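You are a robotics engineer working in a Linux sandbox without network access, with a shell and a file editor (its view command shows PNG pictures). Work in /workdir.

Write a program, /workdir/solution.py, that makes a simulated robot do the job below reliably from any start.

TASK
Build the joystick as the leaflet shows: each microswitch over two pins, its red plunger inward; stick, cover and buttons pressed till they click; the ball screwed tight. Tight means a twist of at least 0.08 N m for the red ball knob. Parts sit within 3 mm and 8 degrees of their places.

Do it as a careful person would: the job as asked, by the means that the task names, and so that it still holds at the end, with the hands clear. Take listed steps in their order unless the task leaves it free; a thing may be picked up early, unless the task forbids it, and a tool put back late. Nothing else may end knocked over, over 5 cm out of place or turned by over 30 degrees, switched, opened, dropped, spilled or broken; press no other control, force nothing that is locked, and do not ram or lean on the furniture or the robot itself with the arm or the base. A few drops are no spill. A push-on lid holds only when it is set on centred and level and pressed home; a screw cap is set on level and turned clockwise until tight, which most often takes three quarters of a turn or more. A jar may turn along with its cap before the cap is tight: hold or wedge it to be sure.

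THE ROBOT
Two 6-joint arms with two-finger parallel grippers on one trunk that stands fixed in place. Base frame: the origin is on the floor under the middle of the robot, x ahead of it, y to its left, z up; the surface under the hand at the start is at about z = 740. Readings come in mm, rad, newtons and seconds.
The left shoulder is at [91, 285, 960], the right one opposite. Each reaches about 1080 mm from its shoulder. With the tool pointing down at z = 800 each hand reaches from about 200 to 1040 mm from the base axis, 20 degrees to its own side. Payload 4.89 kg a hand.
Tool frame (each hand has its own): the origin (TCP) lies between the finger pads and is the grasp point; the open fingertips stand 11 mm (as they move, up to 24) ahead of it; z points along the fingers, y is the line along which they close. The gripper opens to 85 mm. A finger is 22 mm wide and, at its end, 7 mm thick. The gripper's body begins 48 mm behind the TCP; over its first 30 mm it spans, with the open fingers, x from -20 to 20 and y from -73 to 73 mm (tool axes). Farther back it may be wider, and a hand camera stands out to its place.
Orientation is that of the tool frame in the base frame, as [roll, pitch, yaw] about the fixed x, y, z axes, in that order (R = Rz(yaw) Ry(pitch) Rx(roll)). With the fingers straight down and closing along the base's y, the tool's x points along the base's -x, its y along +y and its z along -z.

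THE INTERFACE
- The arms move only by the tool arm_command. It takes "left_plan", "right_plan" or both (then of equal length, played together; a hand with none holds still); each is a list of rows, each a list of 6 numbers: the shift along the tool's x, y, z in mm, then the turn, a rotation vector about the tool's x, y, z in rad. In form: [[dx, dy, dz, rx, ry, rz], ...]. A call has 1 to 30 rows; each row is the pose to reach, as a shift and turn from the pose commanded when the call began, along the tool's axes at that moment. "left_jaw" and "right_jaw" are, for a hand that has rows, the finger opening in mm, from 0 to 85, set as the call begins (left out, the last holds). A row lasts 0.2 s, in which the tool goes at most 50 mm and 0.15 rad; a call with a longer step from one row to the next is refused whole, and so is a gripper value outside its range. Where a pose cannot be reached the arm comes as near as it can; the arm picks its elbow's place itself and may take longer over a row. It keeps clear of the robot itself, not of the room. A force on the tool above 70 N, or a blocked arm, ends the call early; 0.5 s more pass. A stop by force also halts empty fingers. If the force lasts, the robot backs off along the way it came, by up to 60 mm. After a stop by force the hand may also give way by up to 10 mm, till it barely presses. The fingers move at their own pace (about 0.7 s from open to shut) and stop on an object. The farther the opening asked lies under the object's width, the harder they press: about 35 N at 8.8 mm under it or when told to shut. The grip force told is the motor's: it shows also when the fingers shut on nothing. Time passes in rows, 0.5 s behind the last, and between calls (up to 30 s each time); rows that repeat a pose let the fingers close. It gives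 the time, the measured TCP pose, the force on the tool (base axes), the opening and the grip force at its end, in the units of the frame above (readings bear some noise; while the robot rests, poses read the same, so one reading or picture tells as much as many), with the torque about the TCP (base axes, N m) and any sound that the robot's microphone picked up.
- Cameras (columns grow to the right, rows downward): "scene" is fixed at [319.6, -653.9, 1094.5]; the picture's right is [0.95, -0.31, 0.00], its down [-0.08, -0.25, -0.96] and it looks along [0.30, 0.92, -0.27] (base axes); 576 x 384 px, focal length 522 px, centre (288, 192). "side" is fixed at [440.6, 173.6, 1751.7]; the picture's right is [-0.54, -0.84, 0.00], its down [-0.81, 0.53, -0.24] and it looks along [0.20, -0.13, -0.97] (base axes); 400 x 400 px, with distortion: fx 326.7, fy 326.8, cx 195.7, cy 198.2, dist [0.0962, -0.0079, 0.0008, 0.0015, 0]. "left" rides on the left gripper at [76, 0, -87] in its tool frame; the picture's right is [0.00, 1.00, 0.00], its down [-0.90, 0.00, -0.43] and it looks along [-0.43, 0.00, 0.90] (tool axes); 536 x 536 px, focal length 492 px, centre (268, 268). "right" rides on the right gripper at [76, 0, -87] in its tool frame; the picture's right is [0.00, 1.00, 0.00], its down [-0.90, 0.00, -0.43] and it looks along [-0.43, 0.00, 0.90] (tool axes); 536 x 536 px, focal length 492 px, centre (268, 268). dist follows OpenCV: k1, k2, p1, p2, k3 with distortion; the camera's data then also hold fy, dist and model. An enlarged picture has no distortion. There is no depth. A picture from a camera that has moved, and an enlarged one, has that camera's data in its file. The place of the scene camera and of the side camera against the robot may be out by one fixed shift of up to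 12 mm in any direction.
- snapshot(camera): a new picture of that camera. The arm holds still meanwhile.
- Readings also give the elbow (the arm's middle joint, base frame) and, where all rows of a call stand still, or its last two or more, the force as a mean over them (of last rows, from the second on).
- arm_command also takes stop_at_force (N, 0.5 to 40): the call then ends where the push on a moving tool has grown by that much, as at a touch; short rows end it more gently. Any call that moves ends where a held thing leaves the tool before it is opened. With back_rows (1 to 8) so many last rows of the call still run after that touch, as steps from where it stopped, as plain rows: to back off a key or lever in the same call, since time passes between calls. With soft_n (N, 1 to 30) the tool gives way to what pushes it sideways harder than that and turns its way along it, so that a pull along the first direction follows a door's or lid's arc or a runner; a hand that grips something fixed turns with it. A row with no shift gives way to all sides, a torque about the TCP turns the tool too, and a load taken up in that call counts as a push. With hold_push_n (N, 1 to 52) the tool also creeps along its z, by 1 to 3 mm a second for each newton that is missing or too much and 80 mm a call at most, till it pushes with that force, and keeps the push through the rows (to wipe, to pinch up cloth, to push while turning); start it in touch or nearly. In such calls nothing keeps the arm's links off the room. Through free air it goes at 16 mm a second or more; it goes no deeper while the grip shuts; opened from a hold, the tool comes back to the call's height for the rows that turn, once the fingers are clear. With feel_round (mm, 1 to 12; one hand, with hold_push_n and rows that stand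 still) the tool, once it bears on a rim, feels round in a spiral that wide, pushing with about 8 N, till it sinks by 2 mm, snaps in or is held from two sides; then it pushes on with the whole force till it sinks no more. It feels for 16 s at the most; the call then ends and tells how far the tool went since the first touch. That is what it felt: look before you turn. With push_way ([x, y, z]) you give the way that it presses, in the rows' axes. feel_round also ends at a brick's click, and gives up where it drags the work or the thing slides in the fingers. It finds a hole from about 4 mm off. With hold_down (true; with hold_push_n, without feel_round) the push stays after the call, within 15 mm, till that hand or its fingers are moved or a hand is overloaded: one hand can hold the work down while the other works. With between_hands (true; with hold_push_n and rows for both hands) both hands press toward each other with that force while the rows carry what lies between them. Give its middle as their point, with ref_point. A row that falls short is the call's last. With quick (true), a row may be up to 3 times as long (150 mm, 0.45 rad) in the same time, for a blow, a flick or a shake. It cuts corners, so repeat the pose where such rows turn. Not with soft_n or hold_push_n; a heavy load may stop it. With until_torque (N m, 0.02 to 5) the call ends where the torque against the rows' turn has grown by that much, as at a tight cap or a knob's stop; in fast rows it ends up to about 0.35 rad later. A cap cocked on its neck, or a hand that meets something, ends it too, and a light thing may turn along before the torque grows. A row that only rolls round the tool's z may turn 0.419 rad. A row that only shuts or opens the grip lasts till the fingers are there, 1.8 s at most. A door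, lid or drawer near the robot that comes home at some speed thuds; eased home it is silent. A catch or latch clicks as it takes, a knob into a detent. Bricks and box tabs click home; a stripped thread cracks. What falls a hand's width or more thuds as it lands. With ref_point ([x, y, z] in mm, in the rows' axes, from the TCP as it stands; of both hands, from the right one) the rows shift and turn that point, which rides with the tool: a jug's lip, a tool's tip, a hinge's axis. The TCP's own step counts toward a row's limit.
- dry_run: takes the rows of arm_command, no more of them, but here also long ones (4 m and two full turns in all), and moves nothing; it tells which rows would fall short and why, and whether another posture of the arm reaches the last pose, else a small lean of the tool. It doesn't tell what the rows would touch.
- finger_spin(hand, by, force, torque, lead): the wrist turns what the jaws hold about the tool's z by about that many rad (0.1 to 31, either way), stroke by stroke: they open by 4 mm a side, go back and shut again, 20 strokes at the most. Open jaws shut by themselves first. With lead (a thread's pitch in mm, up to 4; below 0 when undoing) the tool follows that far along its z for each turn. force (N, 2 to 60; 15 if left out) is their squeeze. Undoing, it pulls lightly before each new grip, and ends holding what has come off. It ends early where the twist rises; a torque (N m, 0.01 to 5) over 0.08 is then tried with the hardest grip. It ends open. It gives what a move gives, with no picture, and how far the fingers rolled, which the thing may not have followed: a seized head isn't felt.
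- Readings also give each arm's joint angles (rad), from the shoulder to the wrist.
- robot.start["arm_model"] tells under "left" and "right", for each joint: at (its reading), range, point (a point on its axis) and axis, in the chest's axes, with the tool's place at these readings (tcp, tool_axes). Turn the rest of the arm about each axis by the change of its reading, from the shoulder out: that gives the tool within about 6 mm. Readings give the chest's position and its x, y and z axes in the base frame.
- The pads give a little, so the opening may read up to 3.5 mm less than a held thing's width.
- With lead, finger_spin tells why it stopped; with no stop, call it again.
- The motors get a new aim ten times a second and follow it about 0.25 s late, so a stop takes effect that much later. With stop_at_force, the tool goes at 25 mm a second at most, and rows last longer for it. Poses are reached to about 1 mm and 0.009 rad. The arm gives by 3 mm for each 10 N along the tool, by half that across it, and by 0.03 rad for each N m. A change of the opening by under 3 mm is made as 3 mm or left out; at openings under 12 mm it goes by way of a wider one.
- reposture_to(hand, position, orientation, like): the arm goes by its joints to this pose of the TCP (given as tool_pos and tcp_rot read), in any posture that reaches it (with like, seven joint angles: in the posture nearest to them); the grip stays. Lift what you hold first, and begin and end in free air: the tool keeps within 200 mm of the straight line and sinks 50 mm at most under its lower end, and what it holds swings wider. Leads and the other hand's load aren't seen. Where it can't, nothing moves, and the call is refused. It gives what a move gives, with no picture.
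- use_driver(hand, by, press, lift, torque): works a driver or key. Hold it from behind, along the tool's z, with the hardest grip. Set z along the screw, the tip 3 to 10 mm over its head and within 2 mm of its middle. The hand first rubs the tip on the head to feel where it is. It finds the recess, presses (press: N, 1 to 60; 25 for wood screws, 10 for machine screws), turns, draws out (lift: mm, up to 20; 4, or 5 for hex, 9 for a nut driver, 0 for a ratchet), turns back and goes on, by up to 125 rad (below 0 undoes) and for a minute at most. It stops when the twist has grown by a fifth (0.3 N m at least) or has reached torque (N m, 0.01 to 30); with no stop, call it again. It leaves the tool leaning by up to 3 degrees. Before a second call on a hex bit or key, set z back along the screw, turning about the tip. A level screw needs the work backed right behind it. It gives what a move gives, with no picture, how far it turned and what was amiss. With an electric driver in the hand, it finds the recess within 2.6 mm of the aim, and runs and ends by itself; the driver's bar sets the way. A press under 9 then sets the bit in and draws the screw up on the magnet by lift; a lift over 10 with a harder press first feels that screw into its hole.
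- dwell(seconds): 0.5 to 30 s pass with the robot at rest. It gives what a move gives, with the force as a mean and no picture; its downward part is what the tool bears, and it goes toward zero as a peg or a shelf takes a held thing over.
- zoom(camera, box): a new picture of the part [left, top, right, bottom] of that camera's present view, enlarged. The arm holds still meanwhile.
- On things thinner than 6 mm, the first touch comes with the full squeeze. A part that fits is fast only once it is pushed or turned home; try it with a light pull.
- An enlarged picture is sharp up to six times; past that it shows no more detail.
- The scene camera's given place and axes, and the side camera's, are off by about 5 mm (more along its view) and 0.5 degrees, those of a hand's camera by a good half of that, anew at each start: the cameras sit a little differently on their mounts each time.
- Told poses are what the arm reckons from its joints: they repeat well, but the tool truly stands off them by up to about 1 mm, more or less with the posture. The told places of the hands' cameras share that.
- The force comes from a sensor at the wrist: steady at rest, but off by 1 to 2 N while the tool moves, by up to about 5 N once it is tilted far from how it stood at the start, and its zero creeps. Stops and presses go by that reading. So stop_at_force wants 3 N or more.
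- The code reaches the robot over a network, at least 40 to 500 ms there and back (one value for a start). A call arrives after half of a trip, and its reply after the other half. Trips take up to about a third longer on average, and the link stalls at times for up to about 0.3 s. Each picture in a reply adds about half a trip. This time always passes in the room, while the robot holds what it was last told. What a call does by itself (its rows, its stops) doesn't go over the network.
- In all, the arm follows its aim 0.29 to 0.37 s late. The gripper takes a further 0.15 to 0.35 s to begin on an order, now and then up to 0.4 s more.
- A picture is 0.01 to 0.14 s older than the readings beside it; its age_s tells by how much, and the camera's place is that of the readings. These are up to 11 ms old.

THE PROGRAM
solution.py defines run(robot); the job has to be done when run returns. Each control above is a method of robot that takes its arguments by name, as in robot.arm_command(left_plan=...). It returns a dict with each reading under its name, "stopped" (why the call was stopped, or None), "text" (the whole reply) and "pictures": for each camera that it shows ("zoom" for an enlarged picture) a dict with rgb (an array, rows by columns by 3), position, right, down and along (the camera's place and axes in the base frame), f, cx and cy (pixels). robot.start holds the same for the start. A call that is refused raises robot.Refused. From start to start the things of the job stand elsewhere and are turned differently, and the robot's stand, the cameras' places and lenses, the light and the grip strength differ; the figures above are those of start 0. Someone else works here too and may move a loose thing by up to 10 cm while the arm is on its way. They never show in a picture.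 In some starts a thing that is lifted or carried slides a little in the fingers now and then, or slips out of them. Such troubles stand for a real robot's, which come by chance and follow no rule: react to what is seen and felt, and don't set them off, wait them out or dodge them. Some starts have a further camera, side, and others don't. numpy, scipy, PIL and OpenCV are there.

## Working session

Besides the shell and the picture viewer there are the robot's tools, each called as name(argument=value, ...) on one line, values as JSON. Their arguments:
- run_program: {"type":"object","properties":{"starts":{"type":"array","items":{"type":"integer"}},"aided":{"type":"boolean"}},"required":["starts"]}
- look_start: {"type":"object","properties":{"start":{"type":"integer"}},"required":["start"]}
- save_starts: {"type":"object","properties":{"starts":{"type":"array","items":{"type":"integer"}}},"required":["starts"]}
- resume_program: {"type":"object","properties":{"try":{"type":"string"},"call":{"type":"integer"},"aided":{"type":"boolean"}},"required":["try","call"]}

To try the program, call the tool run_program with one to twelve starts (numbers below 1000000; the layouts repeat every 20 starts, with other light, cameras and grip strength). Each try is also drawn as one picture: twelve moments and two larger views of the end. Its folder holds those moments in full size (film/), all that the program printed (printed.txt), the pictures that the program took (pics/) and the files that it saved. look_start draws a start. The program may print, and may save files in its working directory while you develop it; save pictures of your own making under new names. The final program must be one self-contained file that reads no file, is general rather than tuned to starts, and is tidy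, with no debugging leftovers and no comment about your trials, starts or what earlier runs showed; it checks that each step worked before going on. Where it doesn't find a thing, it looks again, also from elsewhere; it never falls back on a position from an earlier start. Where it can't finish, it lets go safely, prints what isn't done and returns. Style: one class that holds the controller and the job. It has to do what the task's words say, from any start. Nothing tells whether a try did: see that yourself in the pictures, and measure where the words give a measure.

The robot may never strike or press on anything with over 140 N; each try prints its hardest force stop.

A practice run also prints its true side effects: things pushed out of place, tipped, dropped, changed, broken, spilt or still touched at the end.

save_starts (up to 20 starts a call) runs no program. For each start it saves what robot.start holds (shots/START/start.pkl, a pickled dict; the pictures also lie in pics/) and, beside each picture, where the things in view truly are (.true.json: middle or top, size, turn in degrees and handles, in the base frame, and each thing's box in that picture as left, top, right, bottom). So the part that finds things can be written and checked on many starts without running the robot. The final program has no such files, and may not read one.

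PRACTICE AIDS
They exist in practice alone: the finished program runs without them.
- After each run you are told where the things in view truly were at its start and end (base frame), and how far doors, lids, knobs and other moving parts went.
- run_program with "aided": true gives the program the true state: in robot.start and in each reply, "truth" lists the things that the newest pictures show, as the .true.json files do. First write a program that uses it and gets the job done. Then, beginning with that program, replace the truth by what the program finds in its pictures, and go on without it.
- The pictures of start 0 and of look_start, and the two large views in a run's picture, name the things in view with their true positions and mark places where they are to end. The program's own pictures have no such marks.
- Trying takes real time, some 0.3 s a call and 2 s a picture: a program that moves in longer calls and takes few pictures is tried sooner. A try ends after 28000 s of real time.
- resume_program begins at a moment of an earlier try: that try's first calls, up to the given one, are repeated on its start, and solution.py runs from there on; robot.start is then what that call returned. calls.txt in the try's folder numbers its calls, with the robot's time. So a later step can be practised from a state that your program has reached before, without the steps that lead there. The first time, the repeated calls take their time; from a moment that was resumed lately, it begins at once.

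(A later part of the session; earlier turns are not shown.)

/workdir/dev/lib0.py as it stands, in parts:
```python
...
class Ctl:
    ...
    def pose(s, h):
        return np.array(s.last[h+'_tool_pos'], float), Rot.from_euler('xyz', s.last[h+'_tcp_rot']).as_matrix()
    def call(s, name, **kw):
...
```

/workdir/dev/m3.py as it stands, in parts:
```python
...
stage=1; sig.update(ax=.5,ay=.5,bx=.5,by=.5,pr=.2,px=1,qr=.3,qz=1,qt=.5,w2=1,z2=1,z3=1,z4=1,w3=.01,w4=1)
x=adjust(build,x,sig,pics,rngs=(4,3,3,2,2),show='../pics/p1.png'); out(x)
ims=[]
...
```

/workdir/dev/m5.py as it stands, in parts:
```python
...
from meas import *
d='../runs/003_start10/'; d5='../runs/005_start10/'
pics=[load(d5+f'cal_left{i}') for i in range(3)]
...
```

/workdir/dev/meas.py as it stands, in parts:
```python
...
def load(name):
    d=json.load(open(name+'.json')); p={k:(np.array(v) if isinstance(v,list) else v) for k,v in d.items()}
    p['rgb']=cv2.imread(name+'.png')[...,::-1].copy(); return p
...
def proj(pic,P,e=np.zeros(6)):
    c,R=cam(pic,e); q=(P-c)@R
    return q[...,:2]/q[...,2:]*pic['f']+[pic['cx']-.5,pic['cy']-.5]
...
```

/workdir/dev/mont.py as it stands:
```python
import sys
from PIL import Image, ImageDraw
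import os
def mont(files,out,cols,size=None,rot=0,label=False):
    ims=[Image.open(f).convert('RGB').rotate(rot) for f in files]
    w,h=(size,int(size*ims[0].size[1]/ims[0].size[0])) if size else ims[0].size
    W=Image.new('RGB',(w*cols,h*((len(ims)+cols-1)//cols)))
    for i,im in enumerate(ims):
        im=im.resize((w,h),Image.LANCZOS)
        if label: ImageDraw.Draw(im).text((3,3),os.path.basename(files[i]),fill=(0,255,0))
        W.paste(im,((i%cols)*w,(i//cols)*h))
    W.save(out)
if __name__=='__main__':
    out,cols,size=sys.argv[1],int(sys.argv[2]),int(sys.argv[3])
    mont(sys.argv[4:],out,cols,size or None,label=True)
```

View /workdir/pics/p1.png

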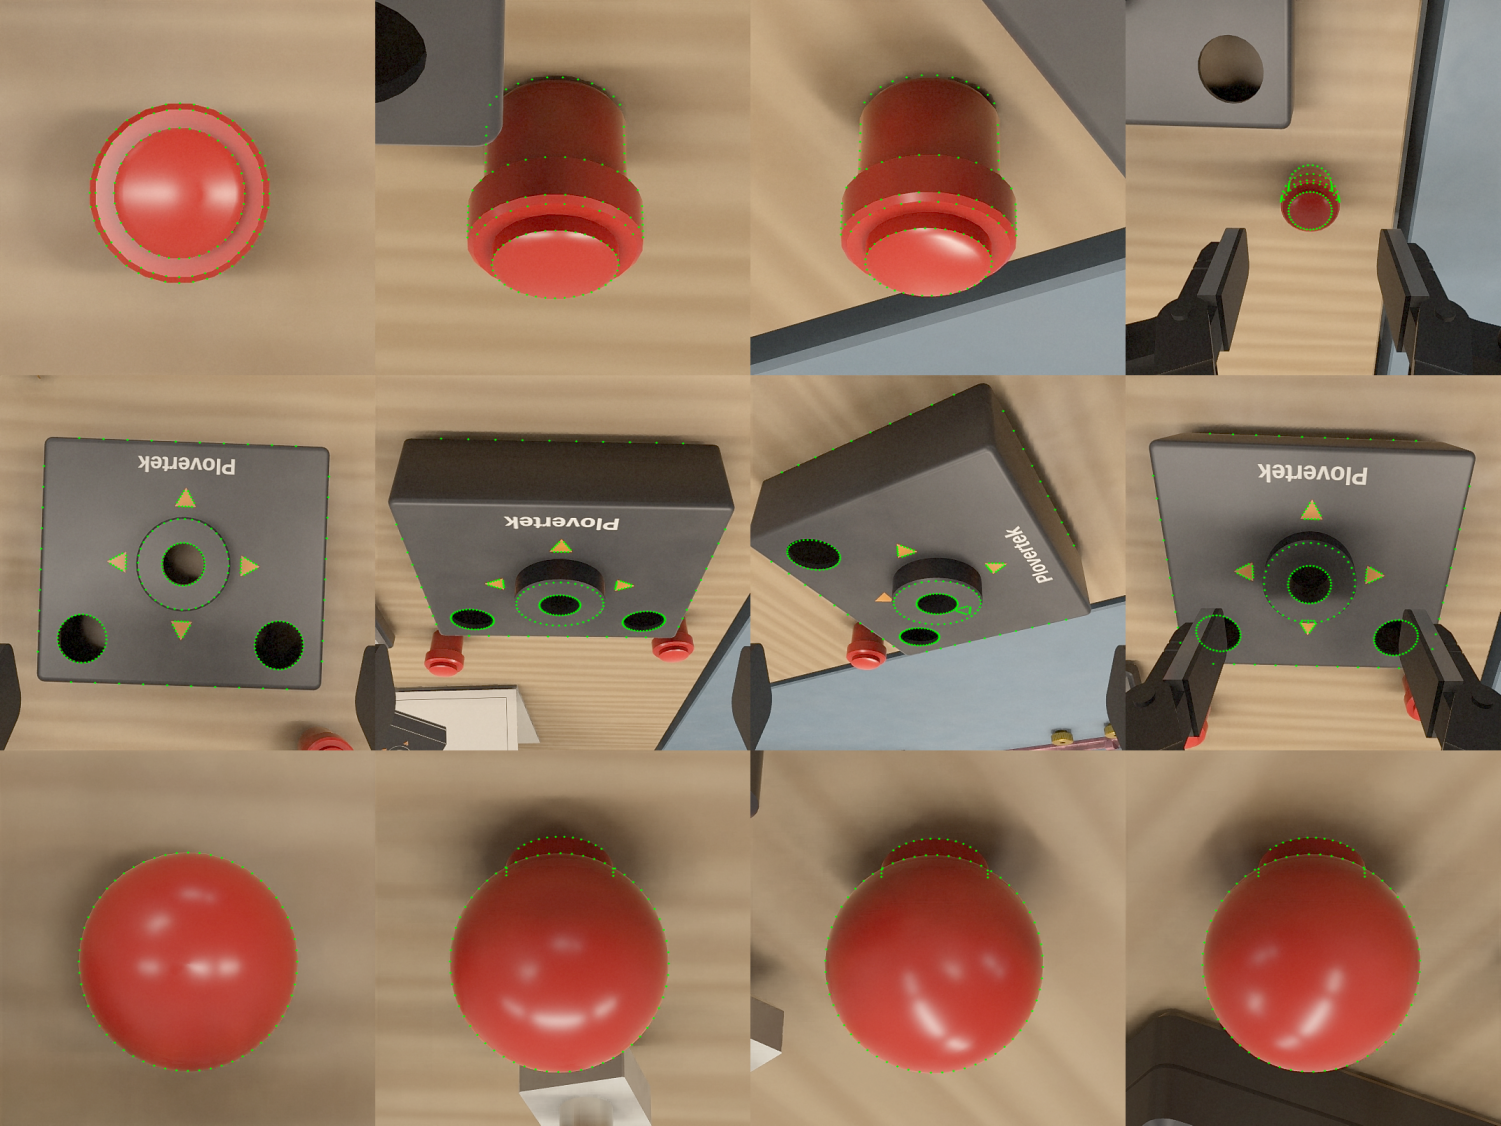

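```bash
cd /workdir/dev; cat > col.py <<'E'
import pickle,json,numpy as np,cv2
from meas import proj
from scipy.spatial.transform import Rotation as Rot
pts={'joystick base':{'deck':[(30,-35,21),(-35,-35,21),(40,15,21),(-40,15,21)],'disc':[(48+7.5,36,22),(-48-7.5,36,22),(48,36-7.5,22)]},
'microswitch':{'sw':[(3.5,-1,10),(8,-4,10),(-3,2,10)]},'yellow gate plate':{'plate':[(25,0,8),(-25,0,8),(30,10,8)]},'white dust washer':{'washer':[(14,0,2),(-14,0,2),(0,14,2),(0,-14,2)]},
'joystick cover':{'cover':[(45,-25,36),(-45,-25,36),(20,45,36)],'tri':[(31,0,36),(-31,0,36),(0,31,36),(0,-31,36)]},'red fire button':{'button':[(0,0,30),(4,0,30),(0,4,30)]},'red ball knob':{'ball':[(0,0,30),(6,0,30),(0,6,30)]},'pink stick holder':{'pink':[(12,12,14),(-12,-12,14)]},'steel stick':{'block':[(7,7,18),(-7,7,18),(7,-7,18),(-7,-7,18)]}}
def wood(rgb):
    L=np.log(cv2.GaussianBlur(rgb,(0,0),1.2).astype(np.float32)+8)[::3,::3].reshape(-1,3); a=L[:,0]-L[:,1]; b=L[:,1]-L[:,2]
    m=(a>.03)&(a<.55)&(b>.2)&(b<.7)&(L[:,1]>3.8)
    return np.median(L[m],0),m.mean()
D={}
for s in range(20):
    st=pickle.load(open(f'../shots/{s}/start.pkl','rb'))
    for h in('left','right'):
        pic=st['pictures'][h]; w,fr=wood(pic['rgb']); 
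        if fr<.15: continue
        L=np.log(cv2.GaussianBlur(pic['rgb'],(0,0),.8).astype(np.float32)+8)
        D.setdefault('woodabs',[]).append([w[1],w[0]-w[1],w[1]-w[2]])
        for t in json.load(open(f'../shots/{s}/pics/000_{h}.true.json'))['things']:
            for n,P in pts.get(t['name'],{}).items():
                u=proj(pic,Rot.from_euler('z',t['yaw'],degrees=True).apply(P)+[*t['centre'][:2],740]).round().astype(int)
                if (u<2).any() or (u>533).any() or (u[:,1]>350).any(): continue
                c=np.median(L[u[:,1],u[:,0]],0)-w; D.setdefault(n,[]).append([c[1],c[0]-c[1],c[1]-c[2]])
for n,v in D.items():
    v=np.array(v); print(f'{n:8s}',len(v),' | '.join(' '.join(f'{q:5.2f}' for q in np.percentile(v[:,i],[0,10,50,90,100])) for i in range(3)))
E
python3 col.py; cd ..; python3 dev/mont.py pics/p1.png 4 450 runs/005_start{4,11}/survey_*.png
```

```text
woodabs  40  4.73  4.77  4.93  5.07  5.21 |  0.12  0.15  0.19  0.26  0.33 |  0.23  0.24  0.28  0.35  0.39
button   25 -1.09 -1.03 -0.89 -0.32 -0.09 |  0.38  0.58  1.13  1.24  1.27 | -0.24 -0.23 -0.12 -0.10 -0.06
sw       35 -1.02 -0.82 -0.53 -0.29 -0.08 | -0.18 -0.17 -0.16 -0.12  0.53 | -0.29 -0.28 -0.25 -0.24 -0.20
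washer   16  0.10  0.21  0.35  0.39  0.42 | -0.18 -0.17 -0.15 -0.15 -0.08 | -0.24 -0.24 -0.23 -0.21 -0.17
ball     9 -1.16 -1.10 -1.01 -0.84 -0.64 |  0.80  1.00  1.19  1.28  1.32 | -0.19 -0.17 -0.12 -0.08 -0.08
pink     15 -0.08 -0.01  0.04  0.09  0.11 |  0.12  0.15  0.18  0.22  0.22 | -0.34 -0.34 -0.33 -0.31 -0.30
deck     6  0.17  0.20  0.34  0.36  0.37 | -0.19 -0.18 -0.18 -0.17 -0.17 | -0.25 -0.25 -0.25 -0.24 -0.23
disc     8 -0.85 -0.74 -0.55  0.12  0.17 | -0.01  0.09  0.75  0.94  1.07 | -0.22 -0.21 -0.06  0.55  0.70
plate    9  0.24  0.25  0.27  0.30  0.31 | -0.06 -0.02  0.02  0.05  0.05 |  0.08  0.59  0.76  0.99  1.01
block    11 -0.08  0.09  0.23  0.38  0.42 | -0.16 -0.16 -0.15 -0.11 -0.00 | -0.25 -0.22 -0.21 -0.17 -0.02
cover    10 -0.68 -0.61 -0.45 -0.34 -0.34 | -0.18 -0.17 -0.16 -0.16 -0.15 | -0.29 -0.28 -0.27 -0.26 -0.25
tri      10 -0.72 -0.38 -0.02  0.07  0.09 | -0.16 -0.13  0.19  0.24  0.24 | -0.27 -0.26  0.14  0.33  0.35
```

View /workdir/pics/p1.png

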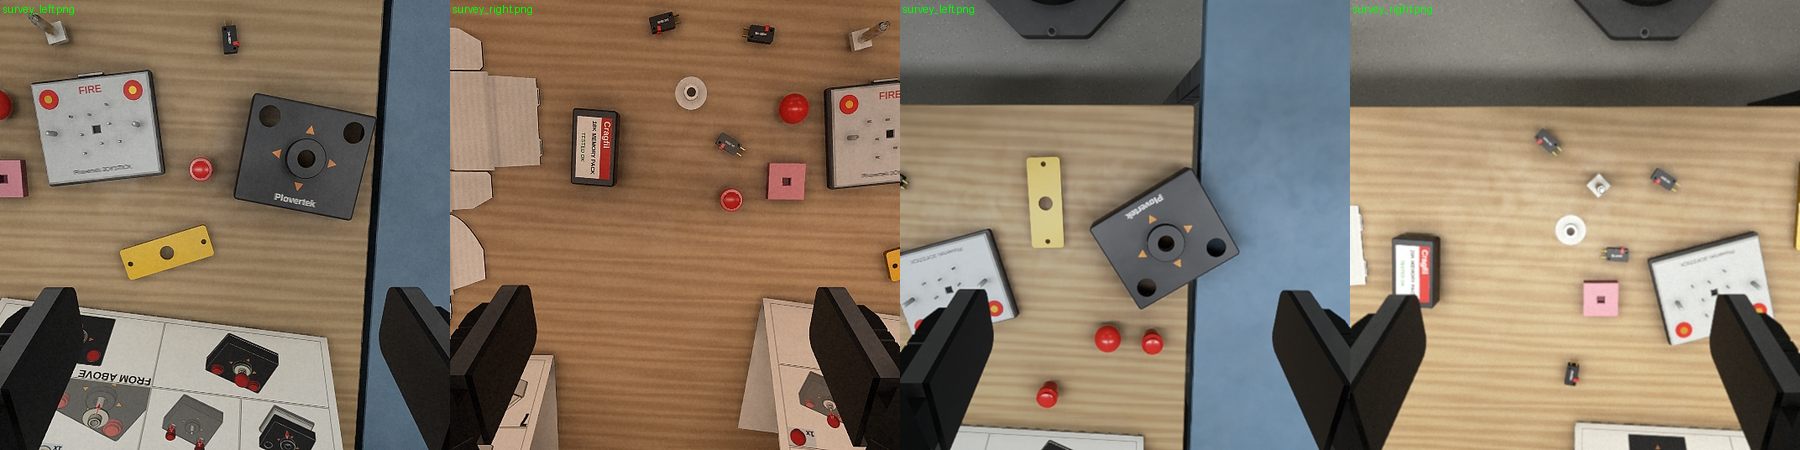

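```bash
cd /workdir/dev; cat > g1.py <<'E'
from meas import *
d5='../runs/005_start10/'
ims=[]
for n,h in(('cover_side0','left'),('stick_side0','right')):
    p=load(d5+n); r=p['read']; R=Rot.from_euler('xyz',r[h+'_tcp_rot']).as_matrix(); t=np.array(r[h+'_tool_pos'])
    y,z=np.meshgrid(np.arange(-80,80,.25),np.arange(-90,40,.25)); P=np.stack([0*y,y,z],-1)@R.T+t
    u=proj(p,P).astype(np.float32); im=cv2.remap((255*(p['rgb'][...,::-1]/255.)**.5).astype(np.uint8),u[...,0],u[...,1],cv2.INTER_LINEAR)
    for v in range(-80,81,10): cv2.line(im,((v+80)*4,0),((v+80)*4,520),(0,160,0),1); cv2.putText(im,str(v),((v+80)*4+2,510),0,.35,(0,255,255))
    for v in range(-90,41,10): cv2.line(im,(0,(v+90)*4),(640,(v+90)*4),(0,160,0),1); cv2.putText(im,str(v),(2,(v+90)*4-2),0,.35,(0,255,255))
    ims.append(im)
cv2.imwrite('../pics/p1.png',np.hstack(ims))
E
python3 g1.py
```

```text
(no output)
```

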